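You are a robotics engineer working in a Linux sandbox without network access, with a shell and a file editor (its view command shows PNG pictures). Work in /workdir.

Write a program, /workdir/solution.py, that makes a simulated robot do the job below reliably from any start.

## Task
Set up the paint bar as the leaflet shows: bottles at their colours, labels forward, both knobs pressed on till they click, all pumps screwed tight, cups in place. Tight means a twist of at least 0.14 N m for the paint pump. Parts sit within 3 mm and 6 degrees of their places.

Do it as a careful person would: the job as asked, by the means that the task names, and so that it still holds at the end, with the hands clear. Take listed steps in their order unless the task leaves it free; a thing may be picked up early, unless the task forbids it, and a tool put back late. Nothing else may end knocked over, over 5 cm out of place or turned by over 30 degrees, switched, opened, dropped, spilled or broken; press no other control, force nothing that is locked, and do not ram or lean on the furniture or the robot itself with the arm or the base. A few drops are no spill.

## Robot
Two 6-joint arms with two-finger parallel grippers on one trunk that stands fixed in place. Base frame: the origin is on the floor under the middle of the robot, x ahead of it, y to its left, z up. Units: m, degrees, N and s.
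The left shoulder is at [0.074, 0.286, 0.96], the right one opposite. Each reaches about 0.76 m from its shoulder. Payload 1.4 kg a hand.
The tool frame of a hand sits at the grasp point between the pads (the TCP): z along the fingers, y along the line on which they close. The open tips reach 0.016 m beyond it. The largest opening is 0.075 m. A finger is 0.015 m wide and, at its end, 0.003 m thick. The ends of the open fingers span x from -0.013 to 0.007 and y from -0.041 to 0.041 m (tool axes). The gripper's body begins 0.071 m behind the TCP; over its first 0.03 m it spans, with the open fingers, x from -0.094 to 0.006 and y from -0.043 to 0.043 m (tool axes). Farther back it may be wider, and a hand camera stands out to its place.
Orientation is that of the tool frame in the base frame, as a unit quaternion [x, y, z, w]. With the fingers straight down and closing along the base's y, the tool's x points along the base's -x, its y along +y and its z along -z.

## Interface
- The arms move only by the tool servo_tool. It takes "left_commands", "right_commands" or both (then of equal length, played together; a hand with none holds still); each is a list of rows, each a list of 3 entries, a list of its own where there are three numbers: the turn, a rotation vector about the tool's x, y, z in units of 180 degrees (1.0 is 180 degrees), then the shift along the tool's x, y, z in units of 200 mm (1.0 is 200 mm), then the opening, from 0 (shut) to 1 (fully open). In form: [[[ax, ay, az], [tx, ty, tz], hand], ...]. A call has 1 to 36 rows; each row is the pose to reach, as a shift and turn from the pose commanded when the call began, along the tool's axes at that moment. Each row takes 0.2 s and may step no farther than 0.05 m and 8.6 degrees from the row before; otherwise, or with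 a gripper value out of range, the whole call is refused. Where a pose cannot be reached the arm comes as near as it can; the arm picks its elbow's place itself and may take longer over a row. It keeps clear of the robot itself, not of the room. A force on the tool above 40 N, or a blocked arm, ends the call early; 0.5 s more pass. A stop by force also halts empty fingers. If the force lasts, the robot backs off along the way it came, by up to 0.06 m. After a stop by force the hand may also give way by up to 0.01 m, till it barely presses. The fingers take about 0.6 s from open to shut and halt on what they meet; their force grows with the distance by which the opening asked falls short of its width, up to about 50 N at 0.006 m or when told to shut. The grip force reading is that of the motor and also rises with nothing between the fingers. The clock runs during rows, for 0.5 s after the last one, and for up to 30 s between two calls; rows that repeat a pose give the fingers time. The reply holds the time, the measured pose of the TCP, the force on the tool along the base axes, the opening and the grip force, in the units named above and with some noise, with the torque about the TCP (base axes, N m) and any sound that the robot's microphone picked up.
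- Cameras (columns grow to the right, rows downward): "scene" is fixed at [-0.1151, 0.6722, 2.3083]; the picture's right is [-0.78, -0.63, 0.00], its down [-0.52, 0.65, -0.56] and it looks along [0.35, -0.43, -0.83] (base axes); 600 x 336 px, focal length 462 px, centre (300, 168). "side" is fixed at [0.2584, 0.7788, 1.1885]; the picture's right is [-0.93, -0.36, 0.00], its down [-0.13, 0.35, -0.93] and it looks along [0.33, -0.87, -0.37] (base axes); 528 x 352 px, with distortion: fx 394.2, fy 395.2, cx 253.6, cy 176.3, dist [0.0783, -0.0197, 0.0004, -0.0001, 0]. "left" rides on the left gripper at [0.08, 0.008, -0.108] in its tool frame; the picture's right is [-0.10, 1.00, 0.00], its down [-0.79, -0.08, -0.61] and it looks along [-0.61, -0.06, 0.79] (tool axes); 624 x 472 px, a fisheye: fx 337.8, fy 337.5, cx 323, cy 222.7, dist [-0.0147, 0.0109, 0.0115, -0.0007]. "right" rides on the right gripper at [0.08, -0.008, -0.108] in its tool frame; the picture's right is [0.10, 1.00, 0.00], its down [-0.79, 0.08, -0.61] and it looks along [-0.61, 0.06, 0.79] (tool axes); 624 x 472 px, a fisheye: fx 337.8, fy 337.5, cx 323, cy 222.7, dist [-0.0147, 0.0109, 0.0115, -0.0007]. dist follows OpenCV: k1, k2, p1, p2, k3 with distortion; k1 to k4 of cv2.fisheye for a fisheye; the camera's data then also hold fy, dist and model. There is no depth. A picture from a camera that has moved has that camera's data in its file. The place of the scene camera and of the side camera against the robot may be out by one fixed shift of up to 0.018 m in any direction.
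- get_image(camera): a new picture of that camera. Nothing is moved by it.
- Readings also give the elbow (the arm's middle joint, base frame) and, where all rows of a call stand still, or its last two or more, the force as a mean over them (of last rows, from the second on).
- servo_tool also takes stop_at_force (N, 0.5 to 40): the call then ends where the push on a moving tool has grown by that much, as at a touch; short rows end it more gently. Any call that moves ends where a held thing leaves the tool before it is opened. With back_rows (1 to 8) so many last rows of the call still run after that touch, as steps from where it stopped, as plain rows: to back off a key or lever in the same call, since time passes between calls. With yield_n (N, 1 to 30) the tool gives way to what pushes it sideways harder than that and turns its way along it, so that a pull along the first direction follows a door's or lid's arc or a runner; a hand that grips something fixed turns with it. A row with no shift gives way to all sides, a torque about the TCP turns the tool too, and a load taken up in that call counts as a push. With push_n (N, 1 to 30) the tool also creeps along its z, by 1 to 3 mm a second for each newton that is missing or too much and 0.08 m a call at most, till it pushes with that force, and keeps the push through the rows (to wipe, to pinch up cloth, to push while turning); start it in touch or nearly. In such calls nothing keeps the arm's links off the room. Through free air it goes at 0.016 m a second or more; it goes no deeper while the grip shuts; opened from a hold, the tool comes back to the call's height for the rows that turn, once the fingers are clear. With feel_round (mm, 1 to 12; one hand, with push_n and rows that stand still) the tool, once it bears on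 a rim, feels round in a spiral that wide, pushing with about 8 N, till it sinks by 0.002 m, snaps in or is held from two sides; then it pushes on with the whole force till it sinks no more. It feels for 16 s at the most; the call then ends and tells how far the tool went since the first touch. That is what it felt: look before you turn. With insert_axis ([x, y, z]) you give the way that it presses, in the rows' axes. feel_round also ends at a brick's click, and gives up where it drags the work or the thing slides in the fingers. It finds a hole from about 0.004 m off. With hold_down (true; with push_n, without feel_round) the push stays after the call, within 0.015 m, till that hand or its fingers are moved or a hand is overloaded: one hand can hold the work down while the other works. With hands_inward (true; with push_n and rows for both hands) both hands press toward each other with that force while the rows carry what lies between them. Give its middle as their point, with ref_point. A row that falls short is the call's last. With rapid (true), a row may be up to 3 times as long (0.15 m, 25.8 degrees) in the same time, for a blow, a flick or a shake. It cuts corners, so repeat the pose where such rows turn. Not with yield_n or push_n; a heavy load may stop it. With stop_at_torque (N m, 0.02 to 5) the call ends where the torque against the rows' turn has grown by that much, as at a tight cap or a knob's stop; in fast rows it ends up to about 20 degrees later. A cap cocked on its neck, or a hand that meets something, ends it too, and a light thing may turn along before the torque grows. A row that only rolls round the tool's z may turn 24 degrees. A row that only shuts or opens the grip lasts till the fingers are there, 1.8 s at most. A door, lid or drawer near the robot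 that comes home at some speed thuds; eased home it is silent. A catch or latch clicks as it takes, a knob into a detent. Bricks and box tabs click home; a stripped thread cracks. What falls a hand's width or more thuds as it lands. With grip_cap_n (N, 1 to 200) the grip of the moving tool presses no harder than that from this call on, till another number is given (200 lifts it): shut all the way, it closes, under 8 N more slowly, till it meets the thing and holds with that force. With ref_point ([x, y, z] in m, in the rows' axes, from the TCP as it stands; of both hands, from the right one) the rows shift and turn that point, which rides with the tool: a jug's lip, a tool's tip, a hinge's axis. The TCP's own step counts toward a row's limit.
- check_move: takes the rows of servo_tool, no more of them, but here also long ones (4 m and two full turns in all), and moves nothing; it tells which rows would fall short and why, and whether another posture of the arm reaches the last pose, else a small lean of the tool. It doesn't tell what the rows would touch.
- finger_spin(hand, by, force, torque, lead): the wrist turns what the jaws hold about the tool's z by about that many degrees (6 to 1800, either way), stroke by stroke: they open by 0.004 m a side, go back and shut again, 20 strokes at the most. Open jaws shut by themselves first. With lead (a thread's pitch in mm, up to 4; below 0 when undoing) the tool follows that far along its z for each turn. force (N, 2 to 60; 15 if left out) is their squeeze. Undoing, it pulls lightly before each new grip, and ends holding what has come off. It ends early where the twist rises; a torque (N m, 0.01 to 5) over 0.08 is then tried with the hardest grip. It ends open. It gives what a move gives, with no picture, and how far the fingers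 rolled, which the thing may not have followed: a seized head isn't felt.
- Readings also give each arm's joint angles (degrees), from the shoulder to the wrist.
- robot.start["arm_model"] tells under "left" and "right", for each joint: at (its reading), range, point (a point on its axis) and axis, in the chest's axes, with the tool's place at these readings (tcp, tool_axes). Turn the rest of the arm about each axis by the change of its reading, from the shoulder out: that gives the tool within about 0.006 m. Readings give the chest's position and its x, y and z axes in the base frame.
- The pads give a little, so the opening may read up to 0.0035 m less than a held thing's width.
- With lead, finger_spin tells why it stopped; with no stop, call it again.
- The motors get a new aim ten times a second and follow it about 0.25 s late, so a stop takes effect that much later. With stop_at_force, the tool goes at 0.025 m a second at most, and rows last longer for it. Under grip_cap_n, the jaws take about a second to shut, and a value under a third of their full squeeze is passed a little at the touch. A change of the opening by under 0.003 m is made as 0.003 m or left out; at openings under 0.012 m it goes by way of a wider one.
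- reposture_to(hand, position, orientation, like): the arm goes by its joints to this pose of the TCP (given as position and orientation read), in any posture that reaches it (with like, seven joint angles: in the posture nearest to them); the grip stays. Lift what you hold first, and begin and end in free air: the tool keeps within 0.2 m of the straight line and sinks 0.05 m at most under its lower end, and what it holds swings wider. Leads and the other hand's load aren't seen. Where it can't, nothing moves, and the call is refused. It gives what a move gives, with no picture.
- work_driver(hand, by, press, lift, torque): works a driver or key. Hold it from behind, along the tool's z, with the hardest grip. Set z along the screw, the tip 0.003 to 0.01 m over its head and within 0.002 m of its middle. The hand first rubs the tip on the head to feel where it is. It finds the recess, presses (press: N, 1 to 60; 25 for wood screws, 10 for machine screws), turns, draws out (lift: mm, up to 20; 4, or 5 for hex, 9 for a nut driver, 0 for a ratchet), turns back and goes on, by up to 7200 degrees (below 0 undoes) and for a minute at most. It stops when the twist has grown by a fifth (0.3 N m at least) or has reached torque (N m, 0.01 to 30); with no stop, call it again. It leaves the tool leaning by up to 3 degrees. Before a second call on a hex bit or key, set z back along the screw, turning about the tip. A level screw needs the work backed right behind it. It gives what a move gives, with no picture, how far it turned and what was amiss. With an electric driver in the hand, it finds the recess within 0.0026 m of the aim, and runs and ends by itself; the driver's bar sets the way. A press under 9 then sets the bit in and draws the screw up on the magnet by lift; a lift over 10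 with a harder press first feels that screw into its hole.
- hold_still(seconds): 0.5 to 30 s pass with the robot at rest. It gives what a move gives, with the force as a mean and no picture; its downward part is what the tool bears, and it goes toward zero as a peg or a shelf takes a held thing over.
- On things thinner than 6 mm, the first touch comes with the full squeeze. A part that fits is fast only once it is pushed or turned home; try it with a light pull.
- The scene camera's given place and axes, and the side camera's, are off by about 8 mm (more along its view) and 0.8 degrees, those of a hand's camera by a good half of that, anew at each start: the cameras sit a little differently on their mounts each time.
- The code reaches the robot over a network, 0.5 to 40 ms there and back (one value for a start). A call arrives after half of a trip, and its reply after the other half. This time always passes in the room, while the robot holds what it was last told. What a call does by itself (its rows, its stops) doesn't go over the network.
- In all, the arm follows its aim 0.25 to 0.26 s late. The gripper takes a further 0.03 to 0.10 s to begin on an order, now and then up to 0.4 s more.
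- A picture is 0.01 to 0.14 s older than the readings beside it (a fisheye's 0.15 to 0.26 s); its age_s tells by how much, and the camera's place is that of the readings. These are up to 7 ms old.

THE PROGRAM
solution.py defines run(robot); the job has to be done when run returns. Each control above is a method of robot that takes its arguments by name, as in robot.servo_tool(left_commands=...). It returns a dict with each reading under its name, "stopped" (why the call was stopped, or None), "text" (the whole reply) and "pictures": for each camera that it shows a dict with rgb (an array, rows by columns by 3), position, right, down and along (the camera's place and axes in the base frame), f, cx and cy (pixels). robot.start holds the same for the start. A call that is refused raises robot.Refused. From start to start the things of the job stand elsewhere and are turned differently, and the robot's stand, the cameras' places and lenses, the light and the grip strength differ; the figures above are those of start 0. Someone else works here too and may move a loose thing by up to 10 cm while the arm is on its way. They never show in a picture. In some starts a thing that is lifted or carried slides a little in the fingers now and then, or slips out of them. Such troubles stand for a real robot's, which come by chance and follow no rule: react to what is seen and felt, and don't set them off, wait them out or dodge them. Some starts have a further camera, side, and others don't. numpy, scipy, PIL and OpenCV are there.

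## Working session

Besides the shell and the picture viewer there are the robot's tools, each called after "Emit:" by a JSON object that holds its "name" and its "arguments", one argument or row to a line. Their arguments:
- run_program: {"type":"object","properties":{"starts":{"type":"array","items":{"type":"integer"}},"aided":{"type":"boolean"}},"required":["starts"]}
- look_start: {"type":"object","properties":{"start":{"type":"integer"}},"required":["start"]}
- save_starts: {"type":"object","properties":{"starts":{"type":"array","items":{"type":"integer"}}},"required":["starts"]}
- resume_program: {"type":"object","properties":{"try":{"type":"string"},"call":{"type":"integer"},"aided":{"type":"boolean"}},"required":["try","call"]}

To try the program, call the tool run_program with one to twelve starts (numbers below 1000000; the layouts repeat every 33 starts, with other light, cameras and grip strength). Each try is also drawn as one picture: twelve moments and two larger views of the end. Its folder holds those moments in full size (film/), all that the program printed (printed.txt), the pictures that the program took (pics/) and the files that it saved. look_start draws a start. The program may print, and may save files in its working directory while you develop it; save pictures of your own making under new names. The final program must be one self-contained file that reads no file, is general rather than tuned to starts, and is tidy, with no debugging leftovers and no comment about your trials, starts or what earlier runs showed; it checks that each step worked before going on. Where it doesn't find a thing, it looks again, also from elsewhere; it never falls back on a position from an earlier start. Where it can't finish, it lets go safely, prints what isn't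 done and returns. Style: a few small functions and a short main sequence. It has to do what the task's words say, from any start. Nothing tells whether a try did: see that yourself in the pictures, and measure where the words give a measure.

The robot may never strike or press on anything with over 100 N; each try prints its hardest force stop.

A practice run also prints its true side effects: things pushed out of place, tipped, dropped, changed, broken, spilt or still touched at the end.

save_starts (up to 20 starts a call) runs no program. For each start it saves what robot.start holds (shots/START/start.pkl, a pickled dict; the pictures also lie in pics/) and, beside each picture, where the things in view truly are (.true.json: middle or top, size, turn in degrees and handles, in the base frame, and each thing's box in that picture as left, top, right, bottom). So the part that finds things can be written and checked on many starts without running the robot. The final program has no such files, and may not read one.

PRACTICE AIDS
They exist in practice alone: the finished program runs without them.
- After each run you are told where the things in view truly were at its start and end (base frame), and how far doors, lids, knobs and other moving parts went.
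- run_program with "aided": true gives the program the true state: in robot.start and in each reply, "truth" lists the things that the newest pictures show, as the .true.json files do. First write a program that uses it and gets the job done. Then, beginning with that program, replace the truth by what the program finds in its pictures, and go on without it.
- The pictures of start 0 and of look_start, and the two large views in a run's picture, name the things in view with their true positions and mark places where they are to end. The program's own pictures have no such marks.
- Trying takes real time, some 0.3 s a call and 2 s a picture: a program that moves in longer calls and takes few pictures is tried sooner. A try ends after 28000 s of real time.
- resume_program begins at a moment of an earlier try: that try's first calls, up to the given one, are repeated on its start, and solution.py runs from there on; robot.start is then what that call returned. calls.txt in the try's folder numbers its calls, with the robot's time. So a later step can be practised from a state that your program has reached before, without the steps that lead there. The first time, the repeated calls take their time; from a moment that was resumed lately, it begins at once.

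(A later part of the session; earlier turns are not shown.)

Emit:
{"name": "run_program", "arguments": {
  "starts": [7,71,82,84,86,97,72,87,90,92],
  "aided": true
}}

```text
start 7: the program ran to its end; ended at 2536 s after 1747 calls; force stops 0; side effects: pb pump0 on the floor; pb pump2 is still touched; picture: runs/024_start7/film.png
truly, at the start (base frame, m): paint bar base middle [0.425, 0.246, 0.816], turned 179.0 degrees; white paint bottle middle [0.669, 0.561, 0.808], turned 61.0 degrees; portion cup middle [0.399, 0.603, 0.762], turned 4.0 degrees; yellow paint bottle middle [0.48, 0.515, 0.814], turned -96.0 degrees; portion cup middle [0.406, 0.526, 0.762], turned -92.0 degrees; red paint bottle middle [0.573, 0.6, 0.814], turned -89.0 degrees; portion cup middle [0.322, 0.592, 0.762], turned 65.0 degrees; blue paint bottle middle [0.491, 0.616, 0.814], turned 128.0 degrees; portion cup middle [0.336, 0.529, 0.762], turned -92.0 degrees; neck plate middle [0.445, 0.003, 0.758], turned -2.0 degrees; cup rail middle [0.452, 0.428, 0.754], turned -2.0 degrees; paint pump middle [0.307, -0.186, 0.755], turned -91.0 degrees; paint pump middle [0.45, -0.215, 0.753], turned -82.0 degrees; paint pump middle [0.5, -0.112, 0.761], turned -107.0 degrees; paint pump middle [0.606, -0.163, 0.817], turned -70.0 degrees; post knob middle [0.383, -0.037, 0.755], turned 73.0 degrees
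truly, at the end (base frame, m): paint bar base middle [0.389, 0.206, 0.816], turned -89.0 degrees; white paint bottle middle [0.419, 0.305, 0.816], turned -90.0 degrees; portion cup middle [0.399, 0.603, 0.762], turned 4.0 degrees; yellow paint bottle middle [0.419, 0.239, 0.816], turned -89.0 degrees; portion cup middle [0.406, 0.526, 0.762], turned -92.0 degrees; red paint bottle middle [0.42, 0.174, 0.816], turned -89.0 degrees; portion cup middle [0.322, 0.592, 0.762], turned 65.0 degrees; blue paint bottle middle [0.421, 0.107, 0.816], turned -88.0 degrees; portion cup middle [0.336, 0.529, 0.762], turned -92.0 degrees; neck plate middle [0.42, 0.206, 0.861], turned -89.0 degrees; cup rail middle [0.452, 0.428, 0.754], turned -2.0 degrees; paint pump middle [-0.196, -0.461, 0.015], turned 14.0 degrees; paint pump middle [0.416, 0.309, 0.842], turned -145.0 degrees; paint pump middle [0.382, -0.275, 0.854], turned -96.0 degrees; paint pump middle [0.42, 0.244, 0.842], turned 174.0 degrees; post knob middle [0.419, 0.349, 0.881], turned 98.0 degrees
su50 
DROP blue 273 [-132.0, 144.0, 119.0] w 0 | 273 ed drop | 439 left arm was stopped in row 4 (left hand | 753 pump is not to be seen over its seat | 781 pump is not to be seen over its seat | 833 fingers missed the pump 
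DROP pump 1082 [484.0, 220.0, 210.0] w 0 | 1082 ed drop | 1337 pump is not to be seen over its seat | 1371 pump is not to be seen over its seat | 1401 right arm was stopped in row 13 (right h | 1433 right arm was stopped in row 16 (right h | 1471 right arm has met something | 1504 right arm was stopped in row 8 (right ha | 1539 right arm was stopped in row 9 (right ha | 1572 right arm was stopped in row 8 (right ha | 1606 right arm was stopped in row 7 (right ha 
FAILED 9 | 1607 right arm was stopped in row 7 (right ha | 1647 right arm has met something | 1693 e is no room for the pump | 1697 right arm cannot reach | 1701 right arm cannot reach | 1705 right arm cannot reach | 1709 right arm cannot reach | 1713 right arm cannot reach | 1717 right arm cannot reach 
FAILED 11 | 1717 e is no room for the pump | 1719 right arm cannot reach | 1723 right arm cannot reach | 1727 right arm cannot reach | 1731 right arm cannot reach | 1735 right arm cannot reach | 1739 right arm cannot reach | 1743 right arm cannot reach | 1747 right arm cannot reach en1747 
undone ['pump', 'pump', 'rail', 'cup', 'cup', 'cup', 'cup'] cpu 452

start 71: the program ran to its end; ended at 2762 s after 1972 calls; force stops 0; side effects: none; picture: runs/024_start71/film.png
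truly, at the start (base frame, m): paint bar base middle [0.548, -0.051, 0.816], turned -173.0 degrees; white paint bottle middle [0.763, 0.186, 0.808], turned 73.0 degrees; portion cup middle [0.486, 0.3, 0.762], turned 124.0 degrees; yellow paint bottle middle [0.57, 0.225, 0.814], turned -91.0 degrees; portion cup middle [0.494, 0.229, 0.762], turned -87.0 degrees; red paint bottle middle [0.771, 0.286, 0.808], turned 66.0 degrees; portion cup middle [0.42, 0.305, 0.762], turned -87.0 degrees; blue paint bottle middle [0.575, 0.305, 0.814], turned 97.0 degrees; portion cup middle [0.424, 0.225, 0.762], turned -87.0 degrees; neck plate middle [0.561, -0.298, 0.758], turned 0.0 degrees; cup rail middle [0.549, 0.136, 0.754], turned 3.0 degrees; paint pump middle [0.457, -0.46, 0.823], turned 0.0 degrees; paint pump middle [0.533, -0.437, 0.761], turned -151.0 degrees; paint pump middle [0.642, -0.403, 0.761], turned -11.0 degrees; paint pump middle [0.708, -0.406, 0.761], turned -151.0 degrees; post knob middle [0.417, -0.359, 0.755], turned 129.0 degrees
truly, at the end (base frame, m): paint bar base middle [0.452, -0.083, 0.816], turned -90.0 degrees; white paint bottle middle [0.482, 0.017, 0.816], turned -91.0 degrees; portion cup middle [0.424, -0.181, 0.778], turned 164.0 degrees; yellow paint bottle middle [0.483, -0.05, 0.816], turned -91.0 degrees; portion cup middle [0.425, -0.116, 0.778], turned -118.0 degrees; red paint bottle middle [0.483, -0.115, 0.816], turned -91.0 degrees; portion cup middle [0.423, 0.017, 0.778], turned -26.0 degrees; blue paint bottle middle [0.483, -0.182, 0.816], turned -91.0 degrees; portion cup middle [0.424, -0.049, 0.778], turned -150.0 degrees; neck plate middle [0.482, -0.082, 0.861], turned 90.0 degrees; cup rail middle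 [0.424, -0.082, 0.766], turned 90.0 degrees; paint pump middle [0.48, -0.054, 0.842], turned -24.0 degrees; paint pump middle [0.482, 0.022, 0.842], turned -176.0 degrees; paint pump middle [0.481, -0.11, 0.842], turned -165.0 degrees; paint pump middle [0.478, -0.181, 0.842], turned -101.0 degrees; post knob middle [0.482, 0.061, 0.881], turned 165.0 degrees
su50 
DROP blue 329 [-281.0, 140.0, 169.0] w 0 | 329 ed drop 
DROP knob 496 [163.0, 115.0, 170.0] w 0 | 496 ed drop 
DROP pump 739 [61.0, 95.0, 238.0] w 0 | 739 ed drop | 1229 fingers missed the pump | 1686 right arm was stopped in row 5 (right ha en1972 
undone [] cpu 311

start 82: the program ran to its end; ended at 3310 s after 2272 calls; force stops 0; side effects: none; picture: runs/024_start82/film.png
truly, at the start (base frame, m): paint bar base middle [0.436, -0.119, 0.816], turned 170.0 degrees; white paint bottle middle [0.582, 0.192, 0.814], turned -84.0 degrees; portion cup middle [0.416, 0.278, 0.762], turned -89.0 degrees; yellow paint bottle middle [0.492, 0.191, 0.814], turned -93.0 degrees; portion cup middle [0.408, 0.171, 0.762], turned 39.0 degrees; red paint bottle middle [0.581, 0.28, 0.814], turned -86.0 degrees; portion cup middle [0.34, 0.292, 0.762], turned 24.0 degrees; blue paint bottle middle [0.491, 0.279, 0.814], turned -95.0 degrees; portion cup middle [0.303, 0.195, 0.76], turned 141.0 degrees; neck plate middle [0.468, -0.306, 0.758], turned -7.0 degrees; cup rail middle [0.469, 0.102, 0.754], turned 1.0 degrees; paint pump middle [0.345, -0.455, 0.823], turned -7.0 degrees; paint pump middle [0.409, -0.488, 0.758], turned -50.0 degrees; paint pump middle [0.495, -0.433, 0.761], turned -32.0 degrees; paint pump middle [0.641, -0.428, 0.758], turned 15.0 degrees; post knob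 middle [0.328, -0.368, 0.755], turned 98.0 degrees
truly, at the end (base frame, m): paint bar base middle [0.423, -0.102, 0.818], turned -91.0 degrees; white paint bottle middle [0.456, -0.003, 0.817], turned -91.0 degrees; portion cup middle [0.393, -0.133, 0.782], turned -168.0 degrees; yellow paint bottle middle [0.455, -0.069, 0.817], turned -91.0 degrees; portion cup middle [0.394, -0.2, 0.782], turned -29.0 degrees; red paint bottle middle [0.454, -0.135, 0.817], turned -92.0 degrees; portion cup middle [0.394, -0.067, 0.782], turned 89.0 degrees; blue paint bottle middle [0.453, -0.201, 0.817], turned -92.0 degrees; portion cup middle [0.395, -0.001, 0.782], turned 29.0 degrees; neck plate middle [0.456, -0.103, 0.863], turned 89.0 degrees; cup rail middle [0.394, -0.101, 0.77], turned -91.0 degrees; paint pump middle [0.462, -0.002, 0.843], turned 102.0 degrees; paint pump middle [0.459, -0.066, 0.843], turned 136.0 degrees; paint pump middle [0.458, -0.131, 0.843], turned 143.0 degrees; paint pump middle [0.456, -0.206, 0.843], turned 25.0 degrees; post knob middle [0.458, 0.041, 0.882], turned 180.0 degrees
su64 
DROP red 181 [-283.0, 206.0, 134.0] w 0 | 181 ed drop 
DROP pump 1370 [-315.0, 253.0, 244.0] w 0 | 1370 ed drop | 1454 fingers missed the pump | 1707 right arm was stopped in row 10 (right h 
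DROP rail 1802 [-176.0, 51.0, 223.0] w 0 | 1802 ed drop | 2026 cup is not where it was | 2085 cup is not where it was 
DROP cup 2155 [-295.0, -95.0, 134.0] w 0 | 2155 ed drop en2272 
undone [] cpu 328

start 84: the program ran to its end; ended at 4809 s after 2801 calls; force stops 1, the hardest at 40 N; side effects: none; picture: runs/024_start84/film.png
truly, at the start (base frame, m): paint bar base middle [0.444, -0.053, 0.816], turned -160.0 degrees; white paint bottle middle [0.576, 0.295, 0.814], turned 176.0 degrees; portion cup middle [0.42, 0.35, 0.762], turned 80.0 degrees; yellow paint bottle middle [0.485, 0.275, 0.814], turned -94.0 degrees; portion cup middle [0.41, 0.283, 0.762], turned -90.0 degrees; red paint bottle middle [0.575, 0.363, 0.814], turned -87.0 degrees; portion cup middle [0.34, 0.363, 0.762], turned -90.0 degrees; blue paint bottle middle [0.485, 0.363, 0.814], turned -96.0 degrees; portion cup middle [0.312, 0.262, 0.762], turned 22.0 degrees; neck plate middle [0.459, -0.247, 0.758], turned 3.0 degrees; cup rail middle [0.46, 0.187, 0.754], turned 0.0 degrees; paint pump middle [0.32, -0.389, 0.751], turned -77.0 degrees; paint pump middle [0.434, -0.411, 0.823], turned 3.0 degrees; paint pump middle [0.52, -0.443, 0.761], turned -152.0 degrees; paint pump middle [0.577, -0.33, 0.762], turned -142.0 degrees; post knob middle [0.311, -0.332, 0.755], turned -19.0 degrees
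truly, at the end (base frame, m): paint bar base middle [0.404, -0.031, 0.816], turned -90.0 degrees; white paint bottle middle [0.434, 0.069, 0.816], turned -91.0 degrees; portion cup middle [0.376, -0.129, 0.778], turned -3.0 degrees; yellow paint bottle middle [0.435, 0.002, 0.816], turned -91.0 degrees; portion cup middle [0.377, -0.064, 0.778], turned 35.0 degrees; red paint bottle middle [0.435, -0.063, 0.816], turned -91.0 degrees; portion cup middle [0.376, 0.001, 0.778], turned 9.0 degrees; blue paint bottle middle [0.435, -0.129, 0.816], turned -91.0 degrees; portion cup middle [0.37, 0.849, 0.017], turned 89.0 degrees; neck plate middle [0.435, -0.03, 0.861], turned 90.0 degrees; cup rail middle [0.376, -0.031, 0.766], turned -90.0 degrees; paint pump middle [0.44, -0.129, 0.842], turned 96.0 degrees; paint pump middle [0.439, 0.07, 0.842], turned 104.0 degrees; paint pump middle [0.437, 0.007, 0.842], turned 158.0 degrees; paint pump middle [0.438, -0.059, 0.842], turned 145.0 degrees; post knob middle [0.435, -0.173, 0.881], turned -140.0 degrees
su50 | 63 right arm was stopped in row 6 (right ha | 171 right arm was stopped in row 19 (right h missing [('cup', 1)] 
DROP red 457 [-31.0, 144.0, 133.0] w 0 | 457 ed drop | 584 left arm was stopped in row 5 (left hand 
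DROP knob 748 [263.0, 65.0, 93.0] w 0 | 748 ed drop 
DROP pump 1368 [57.0, 91.0, 214.0] w 0 | 1368 ed drop | 1885 cup does not sit in its seat 
DROP cup 1991 [-228.0, -100.0, 80.0] w 0 | 1991 ed drop missing [('cup', 1)] | 2099 up is to be seen missing [('cup', 1)] | 2199 up is to be seen missing [('cup', 1)] | 2301 up is to be seen missing [('cup', 1)] | 2403 up is to be seen missing [('cup', 1)] | 2503 up is to be seen missing [('cup', 1)] | 2601 up is to be seen missing [('cup', 1)] | 2701 up is to be seen missing [('cup', 1)] | 2801 up is to be seen 
FAILED 15 en2801 
undone ['cup'] cpu 752

start 86: the program ran to its end; ended at 4570 s after 2734 calls; force stops 0; side effects: none; picture: runs/024_start86/film.png
truly, at the start (base frame, m): paint bar base middle [0.54, -0.034, 0.816], turned -93.0 degrees; white paint bottle middle [0.64, 0.267, 0.814], turned 0.0 degrees; portion cup middle [0.46, 0.363, 0.762], turned -90.0 degrees; yellow paint bottle middle [0.535, 0.275, 0.814], turned -94.0 degrees; portion cup middle [0.46, 0.283, 0.762], turned -90.0 degrees; red paint bottle middle [0.625, 0.363, 0.814], turned -87.0 degrees; portion cup middle [0.39, 0.363, 0.762], turned -90.0 degrees; blue paint bottle middle [0.518, 0.351, 0.814], turned 0.0 degrees; portion cup middle [0.39, 0.283, 0.762], turned -90.0 degrees; neck plate middle [0.511, -0.248, 0.758], turned 0.0 degrees; cup rail middle [0.51, 0.187, 0.754], turned 0.0 degrees; paint pump middle [0.407, -0.41, 0.823], turned 0.0 degrees; paint pump middle [0.479, -0.41, 0.823], turned 0.0 degrees; paint pump middle [0.532, -0.447, 0.761], turned 145.0 degrees; paint pump middle [0.7, -0.389, 0.756], turned 14.0 degrees; post knob middle [0.357, -0.356, 0.755], turned -56.0 degrees
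truly, at the end (base frame, m): paint bar base middle [0.398, -0.032, 0.816], turned -89.0 degrees; white paint bottle middle [0.428, 0.067, 0.816], turned -91.0 degrees; portion cup middle [-0.478, 0.243, 0.017], turned 176.0 degrees; yellow paint bottle middle [0.429, 0.001, 0.816], turned -91.0 degrees; portion cup middle [0.37, -0.064, 0.778], turned -144.0 degrees; red paint bottle middle [0.43, -0.065, 0.816], turned -91.0 degrees; portion cup middle [0.372, -0.131, 0.778], turned -42.0 degrees; blue paint bottle middle [0.431, -0.131, 0.816], turned -91.0 degrees; portion cup middle [0.37, 0.0, 0.778], turned -37.0 degrees; neck plate middle [0.43, -0.031, 0.861], turned 91.0 degrees; cup rail middle [0.371, -0.032, 0.766], turned 91.0 degrees; paint pump middle [0.433, 0.069, 0.842], turned 104.0 degrees; paint pump middle [0.434, -0.062, 0.842], turned 126.0 degrees; paint pump middle [0.43, 0.007, 0.842], turned 171.0 degrees; paint pump middle [0.426, -0.128, 0.842], turned -119.0 degrees; post knob middle [0.431, -0.175, 0.881], turned -96.0 degrees
su50 
DROP blue 223 [-347.0, 206.0, 135.0] w 0 | 223 ed drop 
DROP knob 395 [228.0, 113.0, 167.0] w 0 | 395 ed drop 
DROP pump 764 [-29.0, 38.0, 230.0] w 0 | 764 ed drop | 1267 fingers missed the pump | 1551 fingers missed the pump 
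DROP cup 1693 [-192.0, -31.0, 92.0] w 0 | 1693 ed drop missing [('cup', 1)] | 1926 up is to be seen missing [('cup', 1)] | 2033 up is to be seen missing [('cup', 1)] | 2131 up is to be seen missing [('cup', 1)] | 2233 up is to be seen missing [('cup', 1)] | 2332 up is to be seen missing [('cup', 1)] | 2432 up is to be seen missing [('cup', 1)] | 2532 up is to be seen missing [('cup', 1)] | 2632 up is to be seen missing [('cup', 1)] | 2734 up is to be seen 
FAILED 15 en2734 
undone ['cup'] cpu 709

start 97: the program ran to its end; ended at 2503 s after 1740 calls; force stops 0; side effects: none; picture: runs/024_start97/film.png
truly, at the start (base frame, m): paint bar base middle [0.544, -0.029, 0.816], turned -87.0 degrees; white paint bottle middle [0.709, 0.206, 0.808], turned -97.0 degrees; portion cup middle [0.44, 0.364, 0.762], turned -90.0 degrees; yellow paint bottle middle [0.515, 0.276, 0.814], turned -94.0 degrees; portion cup middle [0.438, 0.26, 0.762], turned 87.0 degrees; red paint bottle middle [0.719, 0.368, 0.808], turned 49.0 degrees; portion cup middle [0.368, 0.343, 0.762], turned 174.0 degrees; blue paint bottle middle [0.515, 0.364, 0.814], turned -96.0 degrees; portion cup middle [0.37, 0.284, 0.762], turned -90.0 degrees; neck plate middle [0.496, -0.258, 0.758], turned -3.0 degrees; cup rail middle [0.491, 0.188, 0.754], turned 0.0 degrees; paint pump middle [0.383, -0.414, 0.823], turned -3.0 degrees; paint pump middle [0.455, -0.418, 0.823], turned -3.0 degrees; paint pump middle [0.527, -0.422, 0.823], turned -3.0 degrees; paint pump middle [0.61, -0.356, 0.76], turned -177.0 degrees; post knob middle [0.431, -0.323, 0.755], turned 91.0 degrees
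truly, at the end (base frame, m): paint bar base middle [0.401, -0.036, 0.816], turned -91.0 degrees; white paint bottle middle [0.433, 0.063, 0.816], turned -92.0 degrees; portion cup middle [0.372, -0.134, 0.778], turned -40.0 degrees; yellow paint bottle middle [0.433, -0.003, 0.816], turned -90.0 degrees; portion cup middle [0.376, 0.063, 0.778], turned 16.0 degrees; red paint bottle middle [0.432, -0.069, 0.816], turned -92.0 degrees; portion cup middle [0.374, -0.002, 0.778], turned -85.0 degrees; blue paint bottle middle [0.431, -0.135, 0.816], turned -92.0 degrees; portion cup middle [0.375, -0.069, 0.778], turned -135.0 degrees; neck plate middle [0.432, -0.037, 0.861], turned 90.0 degrees; cup rail middle [0.374, -0.036, 0.766], turned 89.0 degrees; paint pump middle [0.432, -0.13, 0.842], turned 168.0 degrees; paint pump middle [0.438, 0.062, 0.842], turned 87.0 degrees; paint pump middle [0.435, -0.008, 0.842], turned 27.0 degrees; paint pump middle [0.433, -0.064, 0.842], turned 163.0 degrees; post knob middle [0.433, 0.107, 0.881], turned -177.0 degrees
su50 
DROP plate 298 [143.0, 46.0, 257.0] w 0 | 298 ed drop | 480 knob is not where it was 
DROP pump 865 [-31.0, 38.0, 228.0] w 0 | 865 ed drop 
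DROP cup 1573 [-119.0, -49.0, 129.0] w 0 | 1573 ed drop en1740 
undone [] cpu 252

start 72: the program ran to its end; ended at 3896 s after 2375 calls; force stops 0; side effects: pb rail on the floor; picture: runs/024_start72/film.png
truly, at the start (base frame, m): paint bar base middle [0.505, -0.075, 0.816], turned 87.0 degrees; white paint bottle middle [0.705, 0.211, 0.808], turned -26.0 degrees; portion cup middle [0.44, 0.313, 0.762], turned -90.0 degrees; yellow paint bottle middle [0.547, 0.206, 0.814], turned -22.0 degrees; portion cup middle [0.422, 0.214, 0.762], turned -177.0 degrees; red paint bottle middle [0.724, 0.292, 0.808], turned -104.0 degrees; portion cup middle [0.354, 0.276, 0.762], turned -6.0 degrees; blue paint bottle middle [0.534, 0.322, 0.814], turned -4.0 degrees; portion cup middle [0.36, 0.198, 0.762], turned 115.0 degrees; neck plate middle [0.521, -0.293, 0.758], turned -1.0 degrees; cup rail middle [0.49, 0.137, 0.754], turned 0.0 degrees; paint pump middle [0.397, -0.514, 0.758], turned -112.0 degrees; paint pump middle [0.487, -0.455, 0.823], turned -1.0 degrees; paint pump middle [0.546, -0.481, 0.761], turned 91.0 degrees; paint pump middle [0.693, -0.426, 0.757], turned -9.0 degrees; post knob middle [0.345, -0.334, 0.749], turned 120.0 degrees
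truly, at the end (base frame, m): paint bar base middle [0.401, -0.078, 0.816], turned -90.0 degrees; white paint bottle middle [0.433, 0.021, 0.816], turned -91.0 degrees; portion cup middle [0.44, 0.313, 0.762], turned -90.0 degrees; yellow paint bottle middle [0.433, -0.045, 0.816], turned -92.0 degrees; portion cup middle [0.422, 0.214, 0.762], turned -177.0 degrees; red paint bottle middle [0.432, -0.111, 0.816], turned -92.0 degrees; portion cup middle [0.354, 0.276, 0.762], turned -6.0 degrees; blue paint bottle middle [0.432, -0.177, 0.816], turned -92.0 degrees; portion cup middle [0.36, 0.199, 0.762], turned 114.0 degrees; neck plate middle [0.432, -0.079, 0.861], turned 90.0 degrees; cup rail middle [-0.056, 0.265, 0.043], turned 145.0 degrees; paint pump middle [0.437, -0.042, 0.842], turned 130.0 degrees; paint pump middle [0.438, 0.02, 0.842], turned 86.0 degrees; paint pump middle [0.435, -0.106, 0.842], turned 151.0 degrees; paint pump middle [0.427, -0.178, 0.842], turned -80.0 degrees; post knob middle [0.433, 0.065, 0.881], turned 75.0 degrees
su66 
DROP blue 234 [-365.0, 235.0, 138.0] w 0 | 234 ed drop 
DROP pump 954 [81.0, 145.0, 237.0] w 0 | 954 ed drop | 1272 right arm was stopped in row 2 (right ha 
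DROP rail 1556 [-191.0, -39.0, 81.0] w 0 | 1556 ed drop missing [('rail', 1)] | 1667 ail is to be seen missing [('rail', 1)] | 1771 ail is to be seen missing [('rail', 1)] | 1871 ail is to be seen missing [('rail', 1)] | 1971 ail is to be seen missing [('rail', 1)] | 2069 ail is to be seen missing [('rail', 1)] | 2173 ail is to be seen missing [('rail', 1)] | 2273 ail is to be seen missing [('rail', 1)] | 2375 ail is to be seen 
FAILED 11 en2375 
undone ['rail', 'cup', 'cup', 'cup', 'cup'] cpu 421

start 87: the program ran to its end; ended at 2133 s after 1531 calls; force stops 0; side effects: none; picture: runs/024_start87/film.png
truly, at the start (base frame, m): paint bar base middle [0.562, 0.024, 0.816], turned -92.0 degrees; white paint bottle middle [0.616, 0.309, 0.814], turned -171.0 degrees; portion cup middle [0.46, 0.413, 0.762], turned -90.0 degrees; yellow paint bottle middle [0.535, 0.325, 0.814], turned -94.0 degrees; portion cup middle [0.46, 0.333, 0.762], turned -90.0 degrees; red paint bottle middle [0.715, 0.374, 0.808], turned -93.0 degrees; portion cup middle [0.373, 0.443, 0.762], turned -65.0 degrees; blue paint bottle middle [0.563, 0.423, 0.814], turned -74.0 degrees; portion cup middle [0.371, 0.301, 0.762], turned 149.0 degrees; neck plate middle [0.509, -0.206, 0.758], turned 2.0 degrees; cup rail middle [0.51, 0.237, 0.754], turned 0.0 degrees; paint pump middle [0.419, -0.408, 0.755], turned -8.0 degrees; paint pump middle [0.484, -0.369, 0.823], turned 2.0 degrees; paint pump middle [0.556, -0.366, 0.823], turned 2.0 degrees; paint pump middle [0.677, -0.322, 0.762], turned -102.0 degrees; post knob middle [0.364, -0.287, 0.755], turned -44.0 degrees
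truly, at the end (base frame, m): paint bar base middle [0.401, 0.015, 0.816], turned -89.0 degrees; white paint bottle middle [0.43, 0.115, 0.816], turned -91.0 degrees; portion cup middle [0.374, -0.017, 0.778], turned -65.0 degrees; yellow paint bottle middle [0.431, 0.049, 0.816], turned -91.0 degrees; portion cup middle [0.375, -0.083, 0.778], turned -145.0 degrees; red paint bottle middle [0.432, -0.017, 0.816], turned -91.0 degrees; portion cup middle [0.372, 0.048, 0.778], turned -36.0 degrees; blue paint bottle middle [0.433, -0.083, 0.816], turned -91.0 degrees; portion cup middle [0.372, 0.114, 0.778], turned -27.0 degrees; neck plate middle [0.432, 0.015, 0.861], turned 91.0 degrees; cup rail middle [0.373, 0.016, 0.766], turned 91.0 degrees; paint pump middle [0.434, -0.012, 0.842], turned 165.0 degrees; paint pump middle [0.436, 0.115, 0.842], turned 92.0 degrees; paint pump middle [0.436, 0.048, 0.842], turned 81.0 degrees; paint pump middle [0.429, -0.08, 0.842], turned -131.0 degrees; post knob middle [0.43, 0.159, 0.881], turned 139.0 degrees
su50 
DROP red 178 [-285.0, 316.0, 133.0] w 0 | 178 ed drop 
DROP plate 348 [117.0, 59.0, 209.0] w 0 | 348 ed drop 
DROP cup 1432 [-134.0, -37.0, 86.0] w 0 | 1432 ed drop en1531 
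undone [] cpu 190

start 90: the program ran to its end; ended at 4304 s after 2730 calls; force stops 0; side effects: none; picture: runs/024_start90/film.png
truly, at the start (base frame, m): paint bar base middle [0.551, -0.039, 0.816], turned -88.0 degrees; white paint bottle middle [0.62, 0.276, 0.814], turned -84.0 degrees; portion cup middle [0.452, 0.36, 0.762], turned -89.0 degrees; yellow paint bottle middle [0.53, 0.274, 0.814], turned -93.0 degrees; portion cup middle [0.455, 0.28, 0.762], turned -89.0 degrees; red paint bottle middle [0.722, 0.351, 0.808], turned -37.0 degrees; portion cup middle [0.382, 0.358, 0.762], turned -89.0 degrees; blue paint bottle middle [0.557, 0.37, 0.814], turned -36.0 degrees; portion cup middle [0.385, 0.278, 0.762], turned -89.0 degrees; neck plate middle [0.498, -0.268, 0.758], turned -1.0 degrees; cup rail middle [0.507, 0.185, 0.754], turned 1.0 degrees; paint pump middle [0.371, -0.465, 0.756], turned 47.0 degrees; paint pump middle [0.463, -0.388, 0.761], turned -71.0 degrees; paint pump middle [0.534, -0.431, 0.823], turned -1.0 degrees; paint pump middle [0.59, -0.35, 0.758], turned 125.0 degrees; post knob middle [0.437, -0.328, 0.755], turned -97.0 degrees
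truly, at the end (base frame, m): paint bar base middle [0.409, -0.042, 0.816], turned -90.0 degrees; white paint bottle middle [0.439, 0.058, 0.816], turned -91.0 degrees; portion cup middle [0.382, -0.139, 0.778], turned -43.0 degrees; yellow paint bottle middle [0.439, -0.008, 0.816], turned -91.0 degrees; portion cup middle [0.382, -0.075, 0.778], turned -145.0 degrees; red paint bottle middle [0.44, -0.074, 0.816], turned -91.0 degrees; portion cup middle [0.273, 0.351, 0.017], turned -93.0 degrees; blue paint bottle middle [0.44, -0.14, 0.816], turned -91.0 degrees; portion cup middle [0.381, -0.009, 0.778], turned 37.0 degrees; neck plate middle [0.44, -0.042, 0.861], turned 90.0 degrees; cup rail middle [0.381, -0.042, 0.766], turned 90.0 degrees; paint pump middle [0.442, -0.07, 0.842], turned 152.0 degrees; paint pump middle [0.441, -0.003, 0.842], turned 162.0 degrees; paint pump middle [0.444, 0.057, 0.842], turned 82.0 degrees; paint pump middle [0.435, -0.139, 0.842], turned -104.0 degrees; post knob middle [0.439, 0.102, 0.881], turned 139.0 degrees
su50 | 66 fingers do not get round the base 
DROP red 241 [-25.0, 165.0, 193.0] w 0 | 241 ed drop 
DROP plate 454 [50.0, 55.0, 180.0] w 0 | 454 ed drop 
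DROP knob 703 [453.0, 4.0, 154.0] w 0 | 703 ed drop | 1382 right arm was stopped in row 3 (right ha 
DROP cup 1794 [-380.0, -66.0, 126.0] w 0 | 1794 ed drop missing [('cup', 1)] | 1935 up is to be seen missing [('cup', 1)] | 2039 up is to be seen missing [('cup', 1)] | 2140 up is to be seen missing [('cup', 1)] | 2238 up is to be seen missing [('cup', 1)] | 2336 up is to be seen missing [('cup', 1)] | 2434 up is to be seen missing [('cup', 1)] | 2534 up is to be seen missing [('cup', 1)] | 2632 up is to be seen missing [('cup', 1)] | 2730 up is to be seen 
FAILED 15 en2730 
undone ['cup'] cpu 606

start 92: the program ran to its end; ended at 4738 s after 2711 calls; force stops 0; side effects: none; picture: runs/024_start92/film.png
truly, at the start (base frame, m): paint bar base middle [0.557, -0.088, 0.816], turned -90.0 degrees; white paint bottle middle [0.625, 0.225, 0.814], turned -85.0 degrees; portion cup middle [0.46, 0.313, 0.762], turned -90.0 degrees; yellow paint bottle middle [0.535, 0.225, 0.814], turned -94.0 degrees; portion cup middle [0.46, 0.233, 0.762], turned -90.0 degrees; red paint bottle middle [0.625, 0.313, 0.814], turned -87.0 degrees; portion cup middle [0.361, 0.305, 0.762], turned -99.0 degrees; blue paint bottle middle [0.535, 0.313, 0.814], turned -96.0 degrees; portion cup middle [0.381, 0.204, 0.762], turned 115.0 degrees; neck plate middle [0.511, -0.298, 0.758], turned 0.0 degrees; cup rail middle [0.51, 0.137, 0.754], turned 0.0 degrees; paint pump middle [0.369, -0.408, 0.761], turned 72.0 degrees; paint pump middle [0.442, -0.486, 0.758], turned -73.0 degrees; paint pump middle [0.554, -0.404, 0.761], turned 54.0 degrees; paint pump middle [0.686, -0.462, 0.761], turned -39.0 degrees; post knob middle [0.369, -0.365, 0.755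], turned -94.0 degrees
truly, at the end (base frame, m): paint bar base middle [0.399, -0.08, 0.816], turned -91.0 degrees; white paint bottle middle [0.431, 0.019, 0.816], turned -91.0 degrees; portion cup middle [0.372, -0.179, 0.778], turned -142.0 degrees; yellow paint bottle middle [0.43, -0.048, 0.816], turned -91.0 degrees; portion cup middle [-0.561, -0.258, 0.017], turned 24.0 degrees; red paint bottle middle [0.43, -0.114, 0.816], turned -91.0 degrees; portion cup middle [0.372, -0.114, 0.778], turned -164.0 degrees; blue paint bottle middle [0.429, -0.179, 0.816], turned -91.0 degrees; portion cup middle [0.373, -0.048, 0.778], turned -116.0 degrees; neck plate middle [0.43, -0.08, 0.861], turned 89.0 degrees; cup rail middle [0.373, -0.081, 0.766], turned 89.0 degrees; paint pump middle [0.431, 0.024, 0.842], turned -177.0 degrees; paint pump middle [0.434, -0.044, 0.842], turned 137.0 degrees; paint pump middle [0.432, -0.109, 0.842], turned 152.0 degrees; paint pump middle [0.434, -0.179, 0.842], turned 94.0 degrees; post knob middle [0.432, 0.062, 0.881], turned -148.0 degrees
su84 
DROP yellow 170 [-154.0, 174.0, 131.0] w 0 | 170 ed drop 
DROP pump 837 [468.0, 48.0, 108.0] w 0 | 837 ed drop 
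DROP rail 1429 [-219.0, -32.0, 149.0] w 0 | 1429 ed drop 
DROP cup 1545 [-31.0, -4.0, 248.0] w 0 | 1545 ed drop missing [('cup', 1)] | 1747 cup does not sit in its seat missing [('cup', 1)] | 1888 up is to be seen missing [('cup', 1)] | 1992 up is to be seen missing [('cup', 1)] | 2093 up is to be seen missing [('cup', 1)] | 2196 up is to be seen missing [('cup', 1)] | 2300 up is to be seen missing [('cup', 1)] | 2406 up is to be seen missing [('cup', 1)] | 2508 up is to be seen missing [('cup', 1)] | 2606 up is to be seen missing [('cup', 1)] | 2711 up is to be seen 
FAILED 15 en2711 
undone ['cup'] cpu 779
```

```bash
cd /workdir; cat src/80_handling.py
```

```text
# ---------------------------------------------------------------- taking and putting

SQUEEZE = {"cup": 5, "pump": 30}


def reach_for(world, plan, thing):
    """Brings the open fingers round the thing, guided by the hand's camera."""
    arm, planned, grip = plan.arm, thing.pose, as_taken(plan.grip)["pose"]
    park(world, world.other(arm))
    set_fingers(world, arm, plan.grip["opening"])
    travel(world, arm, arm.joints.solve(planned @ grip @ BACK_OFF))
    for back_off, tries in ((0.02, 2), (0.0, 6)):
        world.look(arm, *filter(None, (thing.parent, thing)))
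        if thing.missed or norm(gap(planned, thing.pose)[3:]) > 0.015:
            raise Trouble(f"the {thing.name} is not where it was")
        arm.settle(thing.pose @ grip @ at(z=-back_off), 0.0016, tries)
    if arm.miss(thing.pose @ grip) > 0.0045:
        arm.back_off()
        raise Trouble(f"the fingers do not get round the {thing.name}")


def shut(plan, thing, force):
    plan.arm.grip(0, force)
    plan.arm.hold = plan.grip
    if not -0.005 < plan.arm.width - plan.grip["width"] < 0.004:
        let_go(plan.arm, plan.grip["opening"])
        thing.lost = not thing.parent
        raise Trouble(f"the fingers missed the {thing.name}")


def close_on(plan, thing):
    """Shuts the fingers; the thing then rides on the hand."""
    arm, swung = plan.arm, plan.arm.pose @ at(yaw=-plan.grip["skew"])
    shut(plan, thing, SQUEEZE.get(thing.name, 200))
    held = inv(swung if plan.grip["skew"] else arm.pose) @ thing.pose
    centred = at(y=-(held @ plan.grip["pose"])[1, 3]) @ held
    thing.put(arm.joints, arm.pose @ centred, thing.play(2 + 8 * abs(plan.grip["skew"])) + spread(1, 1))
    arm.load = thing


def let_go(arm, opening):
    thing, arm.load = arm.load, None
    if thing:
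        thing.put(None, thing.pose, thing.play(2))
    arm.grip(opening)
    arm.back_off()


def take(world, plan, thing, height=0.03):
    """Picks the thing up, provided that it can then be carried to this height over the plan's place."""
    arm, lift = plan.arm, pick_lift(thing)
    world.tried.append(thing.pose @ plan.grip["pose"])
    park(world, world.other(arm))
    ends = shifted(np.array([thing.pose @ as_taken(plan.grip)["pose"], plan.place @ plan.grip["pose"]]), np.outer((lift, height), UP))
    if not Router(world, arm, arm.joints.solve(ends), thing, plan.grip).route():
        raise NoWay(f"there is no way to carry the {thing.name}")
    reach_for(world, plan, thing)
    close_on(plan, thing)
    arm.glide(shifted(arm.pose, UP * lift))
    world.look(arm, thing)


def set_down(world, arm, place, opening):
    thing = arm.load
    travel(world, arm, arm.joints.solve(shifted(place, UP * 0.03) @ inv(thing.local)))
    world.look(arm, thing)
    arm.glide(shifted(place, UP * 0.005) @ inv(thing.local))
    arm.glide(place @ inv(thing.local), 0.006, -UP * (thing.kind.weight + 0.5))
    let_go(arm, opening)
    thing.trust(1)
    world.look(arm, thing)


def plan_in_hand(world, arm, places, lift):
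    """The best of the places for the load, held as it is."""
    grip = arm.as_held()
    costs = rate(world, arm, arm.load, places, np.array([grip]), lift)[:, 0]
    return Plan(costs.min(), arm, grip, places[costs.argmin()]) if np.isfinite(costs).any() else NO_PLAN


def let_down(world, arm):
    """Lowers the load on the spot till it or the hand is just over something, and lets go."""
    path = arm.line(shifted(arm.pose, UP * (TABLE - arm.pose[2, 3])))
    balls = Router(world, arm, path[[0, -1]], arm.load, arm.as_held()).balls(path)
    room = clearance([*world.solids(arm, arm.load), (TABLE_TOP, at(world.edge, 0, TABLE))], *balls).min(1)
    arm.follow(path[np.logical_and.accumulate((room > min(room[0], 0.002) - 0.002) & arm.reaches(path))], 0.01)
    let_go(arm, arm.hold["opening"])


def put_away(world, arm):
    """Brings the load to the handiest free place. Where that fails time and again, it is let down on the spot."""
    for _ in range(3):
        plan = plan_in_hand(world, arm, free_places(world, arm.load, strict=False), 0.03)
        if plan.arm:
            with suppress(NoWay):
                return set_down(world, arm, plan.place, plan.grip["opening"])
    if world.setbacks < 3 or arm.load.middle[0] < world.edge + 0.02:
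        raise Trouble(f"there is no room for the {arm.load.name}")
    let_down(world, arm)


def free_hands(world):
    for arm in sorted(world.arms, key=lambda arm: bool(arm.load)):
        if thing := arm.load:
            put_away(world, arm)
            thing.orient()
        park(world, arm)


def loose_parts(world, *names):
    return [thing for thing in world.named(*names) if not thing.parent]


def difficulty(world, thing):
    return min(taking_costs(world, arm, thing, GRIPS[thing.name]).min() for arm in world.arms)


def handiest(world, name):
    """The loose thing of this kind that is easiest to take, unless one lies on the base."""
    if not (loose := loose_parts(world, name)):
        raise Trouble(f"no {name} is to be seen")
    return min(loose, key=lambda thing: difficulty(world, thing)
               - 20 * (norm(apply(inv(world.base.pose), thing.middle)[:2] / BASE.half[:2], np.inf) < 1))


def lay_aside(world, thing, keep_out):
    """Moves a thing to a free place outside these solids. Tells whether there was a way."""
    plan = min(plans(world, thing, free_places(world, thing, keep_out), 0.03, False), key=lambda plan: plan.cost, default=NO_PLAN)
    if plan.arm:
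        take(world, plan, thing)
        set_down(world, plan.arm, plan.place, plan.grip["opening"])
    return bool(plan.arm)


def make_room(world, thing):
    """If the thing is hard to take, lays aside the loose part that is most in the way."""
    skin, now, costs = apply(thing.pose, thing.shape.skin), difficulty(world, thing), {}
    for other in loose_parts(world, *PARTS) if now > 9 else ():
        place, apart = other.local, cdist(skin, apply(other.pose, other.shape.skin)).min()
        if other is not thing and apart < 0.1:
            other.local = shifted(place, -UP)
            costs[other] = min(difficulty(world, thing), 50) + 30 * apart
            other.local = place
    for other in sorted(costs, key=costs.get):
        if costs[other] < now - 2 and lay_aside(world, other, [(Balls(skin, np.full(len(skin), 0.08)), np.eye(4))]):
            return


def take_for(world, thing, seat, fair):
    """Takes the thing by the best plan whose ways are free. Gives the plan, and whether it leads to the seat."""
    lift = seat.mouths[0].rim + HOVER
    for _ in range(5):
        with suppress(NoWay):
            make_room(world, thing)
            plan, final = plan_move(world, thing, world.base.pose @ seat.poses, lift, fair)
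            if plan.arm:
                take(world, plan, thing, lift if final else 0.03)
                return plan, final
    thing.lost = True
    raise Trouble(f"there is no way to take the {thing.name}")


def fetch(world, seat):
    """Takes a thing for the seat with a grip that can seat it, laying it down on the way if need be. Gives the plan.
    After every other setback, a thing that is still in the hand is tried as it is held."""
    for arm in world.arms:
        if arm.load and arm.load.name == seat.name and arm.hold["final"] and world.setbacks % 2:
            arm.load.orient()
            plan = plan_in_hand(world, arm, world.base.pose @ seat.poses, seat.mouths[0].rim + HOVER)
            if plan.cost < 12 and not len(arm.load.doubtful_faces):
                return plan
    if any(arm.load for arm in world.arms):
        free_hands(world)
    thing = handiest(world, seat.name)
    for fair in (7, 8, 10, 14, 30):
        if len(thing.doubtful_faces) or thing.name in ("knob", "pump"):
            examine(world, thing)
        plan, final = take_for(world, thing, seat, fair)
        if final:
            return plan
        set_down(world, plan.arm, plan.place, plan.grip["opening"])
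    raise Trouble(f"there is no way to seat the {thing.name}")


# ---------------------------------------------------------------- seating

HOVER = 0.012


def nearest_place(world, seat, T):
    """Of the seat's poses on the base, the one that is turned most like this pose in the room."""
    return seat.poses[norm(gap(world.base.pose @ seat.poses, T)[:, :3], axis=1).argmin()]


def over(world, arm, place, height, beside=(0, 0)):
    """The tool's pose that holds the load this high over its place on the base."""
    return world.base.pose @ shifted(place, (*beside, height)) @ inv(arm.load.local)


def height_over(world, thing, place):
    """How far the thing is over its place, where it is farthest."""
    return (apply(inv(world.base.pose) @ thing.pose, thing.shape.skin) - apply(place, thing.shape.skin))[:, 2].max()


def sits(world, thing, place, proud=0.0042):
    """Whether the thing is seen at its place, or at most this proud of it."""
    off, height = gap(place, inv(world.base.pose) @ thing.pose), height_over(world, thing, place)
    return not thing.missed and norm(off[:3]) < rad(20) and norm(off[3:5]) < 0.007 and -0.01 < height < proud


def occupant(world, seat):
    """The thing that sits in the seat, if any. From then on it rides on the base."""
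    for thing in world.named(seat.name):
        place = nearest_place(world, seat, thing.pose)
        if not thing.parent and sits(world, thing, place):
            thing.put(world.base, world.base.pose @ place, spread((0.3, 0.3, 1), 0.6))
        if thing.parent is world.base and norm((thing.local - place)[:2, 3]) < 0.02:
            return thing


def line_up(world, arm, place, height):
    """Holds the load this high over its place, as both cameras see it."""
    thing, seen = arm.load, []
    thing.loosen(thing.play(1.5))
    world.base.loosen(world.base.play(0.7))
    for _ in range(3):
        arm.settle(over(world, arm, place, height), 0.002, 2)
        for eye in (arm, world.other(arm)):
            seen += world.look(eye, world.base, thing)
        if thing not in seen and thing.missed or not any(world.base in (each, each.parent) for each in seen):
            raise Trouble(f"the {thing.name} is not to be seen over its seat")
        step = gap(arm.pose, over(world, arm, place, height))
        if norm(step[3:]) + 0.1 * norm(step[:3]) < 0.004:
            break
    if thing.name != "pump" and thing.signs.max() > thing.signs[0] + 0.5:
        raise Trouble(f"the {thing.name} is the wrong way round")
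    if clearance(world.obstacles(thing, *world.arms), *arm.balls(arm.joints.solve(over(world, arm, place, 0)))).min() < -0.0035:
        raise Trouble(f"the {thing.name} has slid too far in the fingers")


def sunk(world, arm, spot, rim):
    """How far a spot of the tool is under a height of the base."""
    return rim - apply(inv(world.base.pose) @ arm.pose, spot)[2]


def hook_in(world, arm, place, mouth, draw):
    """Tips the load so that one corner dips into the seat, and draws it into the seat's corner, twisting a little."""
    corner, way = place[:3, 3] + mouth.foot, np.sign(mouth.foot[:2])
    spot, push = apply(arm.load.local @ inv(place), corner), world.base.pose[:3, :3] @ (*way * draw, -1)

    def tipped(twist):
        turn = Rotation.from_rotvec([-0.002 / mouth.foot[1], 0.002 / mouth.foot[0], twist * 0.0008 / mouth.foot[0]])
        return at(*corner) @ pose(turn.as_matrix()) @ at(*-corner) @ place

    arm.settle(over(world, arm, tipped(0), mouth.rim + 0.003, -0.0025 * way), 0.0013, 3, spot)
    arm.glide(over(world, arm, tipped(0), mouth.rim - 0.005, -0.0025 * way), 0.004, -UP, spot)
    for twist in (0, 1, -1, 2, -2):
        arm.glide(over(world, arm, tipped(twist), max(mouth.rim - 0.007, 0)), 0.004, push, spot)
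        note('hook', twist, 1e3 * (apply(inv(world.base.pose) @ arm.pose, spot) - corner))
        if sunk(world, arm, spot, corner[2] + mouth.rim) > min(0.0065, mouth.rim / 2):
            arm.glide(over(world, arm, place, 0), 0.004, push - UP * arm.load.kind.weight, spot)
            return True
    return False


def spiral(radius, pitch):
    radii = radius * np.sqrt(np.linspace(0, 1, 120))
    return radii[:, None] * rot(2, 2 * np.pi * radii / pitch)[:, :2, 0]


def stir_in(world, arm, place, mouth):
    """Dips the load's foot into the mouth. Where it lands on the rim, it is stirred round under a light load."""
    spot, rim = apply(arm.load.local, mouth.foot), apply(place, mouth.foot) + UP * mouth.rim

    def offset():
        return apply(inv(world.base.pose) @ arm.pose, spot) - rim

    def dips(beside):
        arm.glide(over(world, arm, place, mouth.rim - 0.007, beside), 0.004, -0.5 * UP, spot)
        note('dip', 1e3 * beside, 1e3 * offset())
        return offset()[2] < -0.004

    for start in mouth.play * np.array([(0, 0), (1, 1), (-1, -1), (1, -1), (-1, 1)]):
        arm.settle(over(world, arm, place, mouth.rim + 0.003, start), mouth.play / 2, 3, spot)
        if dips(start):
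            return True
        stirring = [over(world, arm, place, mouth.rim - 0.003, start + step) for step in spiral(0.005, 0.0012)]
        arm.follow(arm.joints.solve(np.array(stirring)), 0.003, 0 * UP, spot)
        if dips(offset()[:2]):
            return True
        arm.glide(over(world, arm, place, mouth.rim + 0.004, offset()[:2]), 0.01, 0 * UP, spot)
    return False


def lower_in(world, arm, place, seat):
    """Lowers the load into its seat. Tells whether it is seen to sit there."""
    thing = arm.load
    for mouth in seat.mouths:
        if mouth is not seat.mouths[0]:
            arm.glide(over(world, arm, place, mouth.rim + 0.007), 0.01)
        line_up(world, arm, place, mouth.rim + 0.007)
        if not (hook_in(world, arm, place, mouth, seat.draw) if seat.draw else stir_in(world, arm, place, mouth)):
            return False
    arm.glide(over(world, arm, place, 0), 0.006, -UP * (thing.kind.weight + 1))
    for eye in (arm, world.other(arm)):
        world.look(eye, world.base, thing)
    note('sits', '%.1f' % (1e3 * height_over(world, thing, place)), true_of(world, thing))
    return sits(world, thing, place, seat.proud)


def insert(world, plan, seat):
    """Brings the load over its seat and puts it in, under the other hand's eye."""
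    arm, thing, clear, eyes = plan.arm, plan.arm.load, seat.mouths[0].rim + HOVER, []
    place = nearest_place(world, seat, plan.place)
    travel(world, arm, arm.joints.solve(over(world, arm, place, clear)))
    for _ in range(3):
        low, points = over(world, arm, place, 0), apply(thing.pose, thing.shape.skin)
        eyes.append(watch(world, arm, points[points[:, 2] < points[:, 2].min() + 0.055], np.array([low, low @ BACK_OFF]), eyes))
        if lower_in(world, arm, place, seat):
            let_go(arm, plan.grip["opening"])
            world.look(world.other(arm), world.base, thing)
            if thing.name in COLOURS and (len(thing.doubtful_faces) or thing.signs.argmax()):
                examine(world, thing)
            note('sits', '%.1f' % (1e3 * height_over(world, thing, place)))
            if occupant(world, seat):
                return
            break
        arm.glide(over(world, arm, place, clear))
    raise Trouble(f"the {thing.name} does not sit in its seat")


# ---------------------------------------------------------------- making fast

SEATED, TIGHT = 0.17, 0.22
PITCH = 0.003


def press_on(world, knob):
    """Presses on the knob with the shut fingers, harder and harder, till it clicks."""
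    grips = WORKING_GRIPS["knob"]
    rated = [(arm, taking_costs(world, arm, knob, grips)) for arm in world.arms]
    plan = min((Plan(costs.min(), arm, grips[costs.argmin()], None) for arm, costs in rated), key=lambda plan: plan.cost)
    if plan.cost == np.inf:
        raise Trouble("there is no way to press the knob")
    arm, tip = plan.arm, np.array([0, 0, 0.016])
    reach_for(world, plan, knob)
    arm.heard.clear()
    arm.glide(shifted(arm.pose, -0.005 * UP), 0.004, -2 * UP, tip)
    touch = arm.pose
    for force in (8, 14, 20, 25, 30, 34, 37):
        arm.glide(pose(touch[:3, :3], arm.pose[:3, 3]), 0.008, -force * UP, tip)
        note('press', force, 1e3 * (arm.pose - touch)[:3, 3], arm.force, arm.heard[-1])
        knob.fast = any("snap" in sound or "click" in sound for sound in arm.heard)
        if knob.fast or norm(gap(touch, arm.pose)[3:]) > 0.02:
            break
    arm.glide(touch, 0.02, 0 * UP)
    arm.back_off()
    world.base.loosen(world.base.play(1.5))
    if not knob.fast:
        raise Trouble("the knob does not click")


def twist_on(arm, pump, stroke):
    """Turns the gripped collar by this many degrees, or till it resists. Tells whether it is tight."""
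    tool, axis, hard = arm.pose, at(*pump.pose[:3, 3]), 0
    for angles in np.array_split(rad(np.arange(5, stroke + 1, 5)), (stroke + 20) // 30):
        screw = at(z=-PITCH * angles / (2 * np.pi), yaw=-angles)
        arm.follow(arm.joints.solve(axis @ screw @ inv(axis) @ tool), 0.02, -2 * UP)
        twists = [arm.twist(axis[:3, 3])]
        while len(twists) < 3 and twists[0] > 0.13:
            arm.pause()
            twists.append(arm.twist(axis[:3, 3]))
        note('turned %.0f' % deg(angles[-1]), 'twist', np.round(twists, 2).tolist(), arm.force, arm.heard[-1])
        if np.mean(twists) > (TIGHT if hard else TIGHT + 0.05):
            return True
        if hard or arm.width < arm.hold["width"] - 0.005:
            break
        if not (hard := np.mean(twists) > SEATED):
            step = angles[-1] - angles[0] + rad(5)
            pump.local = pump.local @ at(z=-PITCH * step / (2 * np.pi), yaw=-step)
    return False


def turn_once(world, pump):
    """One stroke on the pump's collar. The grip is so light that it slips before the thread is harmed."""
    plan = plan_stroke(world, pump, WORKING_GRIPS["pump"], pump.pose @ at(yaw=-rad(np.arange(0, 241, 10))), 0.045)
    if not (arm := plan.arm):
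        raise Trouble("there is no way to turn the pump")
    reach_for(world, plan, pump)
    shut(plan, pump, 18)
    note('stroke', arm.side, len(plan.place), 'w %.1f' % (1e3 * arm.width), arm.reply[arm.side + '_grasp_force'], true_of(world, pump))
    try:
        pump.fast = twist_on(arm, pump, 10 * len(plan.place) - 10)
        arm.glide(arm.pose, 0.02, 0 * UP)
    finally:
        let_go(arm, plan.grip["opening"])
        world.base.loosen(world.base.play(1))


def screw_on(world, pump):
    pump.trust(0.3 if world.setbacks else 1.5)
    for _ in range(24):
        if len(pump.doubtful_faces):
            examine(world, pump)
        pump.orient()
        pump.trust(1.5)
        turn_once(world, pump)
        if pump.fast:
            return
    raise Trouble("the pump does not get tight")


FASTEN = {"knob": press_on, "pump": screw_on}


# ---------------------------------------------------------------- the base

CARRY = 0.028


def base_goal(world):
    """Near the robot, midway between the trays, with its front towards the robot."""
    trays = [tray.pose[1, 3] for tray in world.named("left tray", "right tray")]
    return at(max(world.edge + 0.085, 0.40), np.mean(trays) if len(trays) == 2 else world.base.pose[1, 3], TABLE, -np.pi / 2)


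def base_way(start, goal, turn):
    """The poses of the base as it is drawn to the goal's place and then turned by this angle, just off the table."""
    shift = (goal - start)[:3, 3] * (1, 1, 0)
    drawn = shifted(start, np.linspace(0 * shift, shift, int(100 * norm(shift)) + 2) + UP * CARRY)
    return np.r_[drawn, drawn[-1] @ at(yaw=np.linspace(0, turn, int(12 * abs(turn)) + 2)[1:])]


def clear_site(world):
    """Lays aside the parts that are where the base is to stand."""
    site = [(BASE, base_goal(world))]
    for thing in loose_parts(world, *PARTS):
        if clearance(site, apply(thing.pose, thing.shape.skin)).min() < 0.012 and not lay_aside(world, thing, site):
            raise Trouble(f"there is no room for the {thing.name}")


def carry_base(world, plan):
    arm, base = plan.arm, world.base
    reach_for(world, plan, base)
    close_on(plan, base)
    tools = plan.place @ inv(base.local)
    try:
        arm.settle(tools[0], 0.003, 2)
        arm.follow(arm.joints.solve(tools), 0.02)
    finally:
        if arm.width > 0.002:
            down = shifted(arm.pose, UP * (tools[0, 2, 3] - CARRY - arm.pose[2, 3]))
            arm.glide(down, 0.008, 0 * UP)
            arm.glide(down, 0.008, -UP * base.kind.weight)
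        let_go(arm, plan.grip["opening"])
        base.put(None, at(*base.pose[:2, 3], TABLE, heading(base.pose)), base.play(4))
    world.look(arm, base)


def place_base(world):
    """Sets the empty base where both arms can work on it."""
    base = world.base
    for _ in range(8):
        goal = base_goal(world)
        turn = wrap(heading(goal) - heading(base.pose))
        if norm((goal - base.pose)[:2, 3]) < 0.02 and abs(turn) < rad(7):
            return
        free_hands(world)
        clear_site(world)
        ways = [base_way(base.pose, goal, each) for each in (turn, turn - np.sign(turn) * 2 * np.pi)]
        plan = min((plan_stroke(world, base, GRIPS["base"], way, CARRY) for way in ways), key=lambda plan: plan.cost)
        if not plan.arm:
            raise Trouble("the base is out of reach")
        carry_base(world, plan)
```

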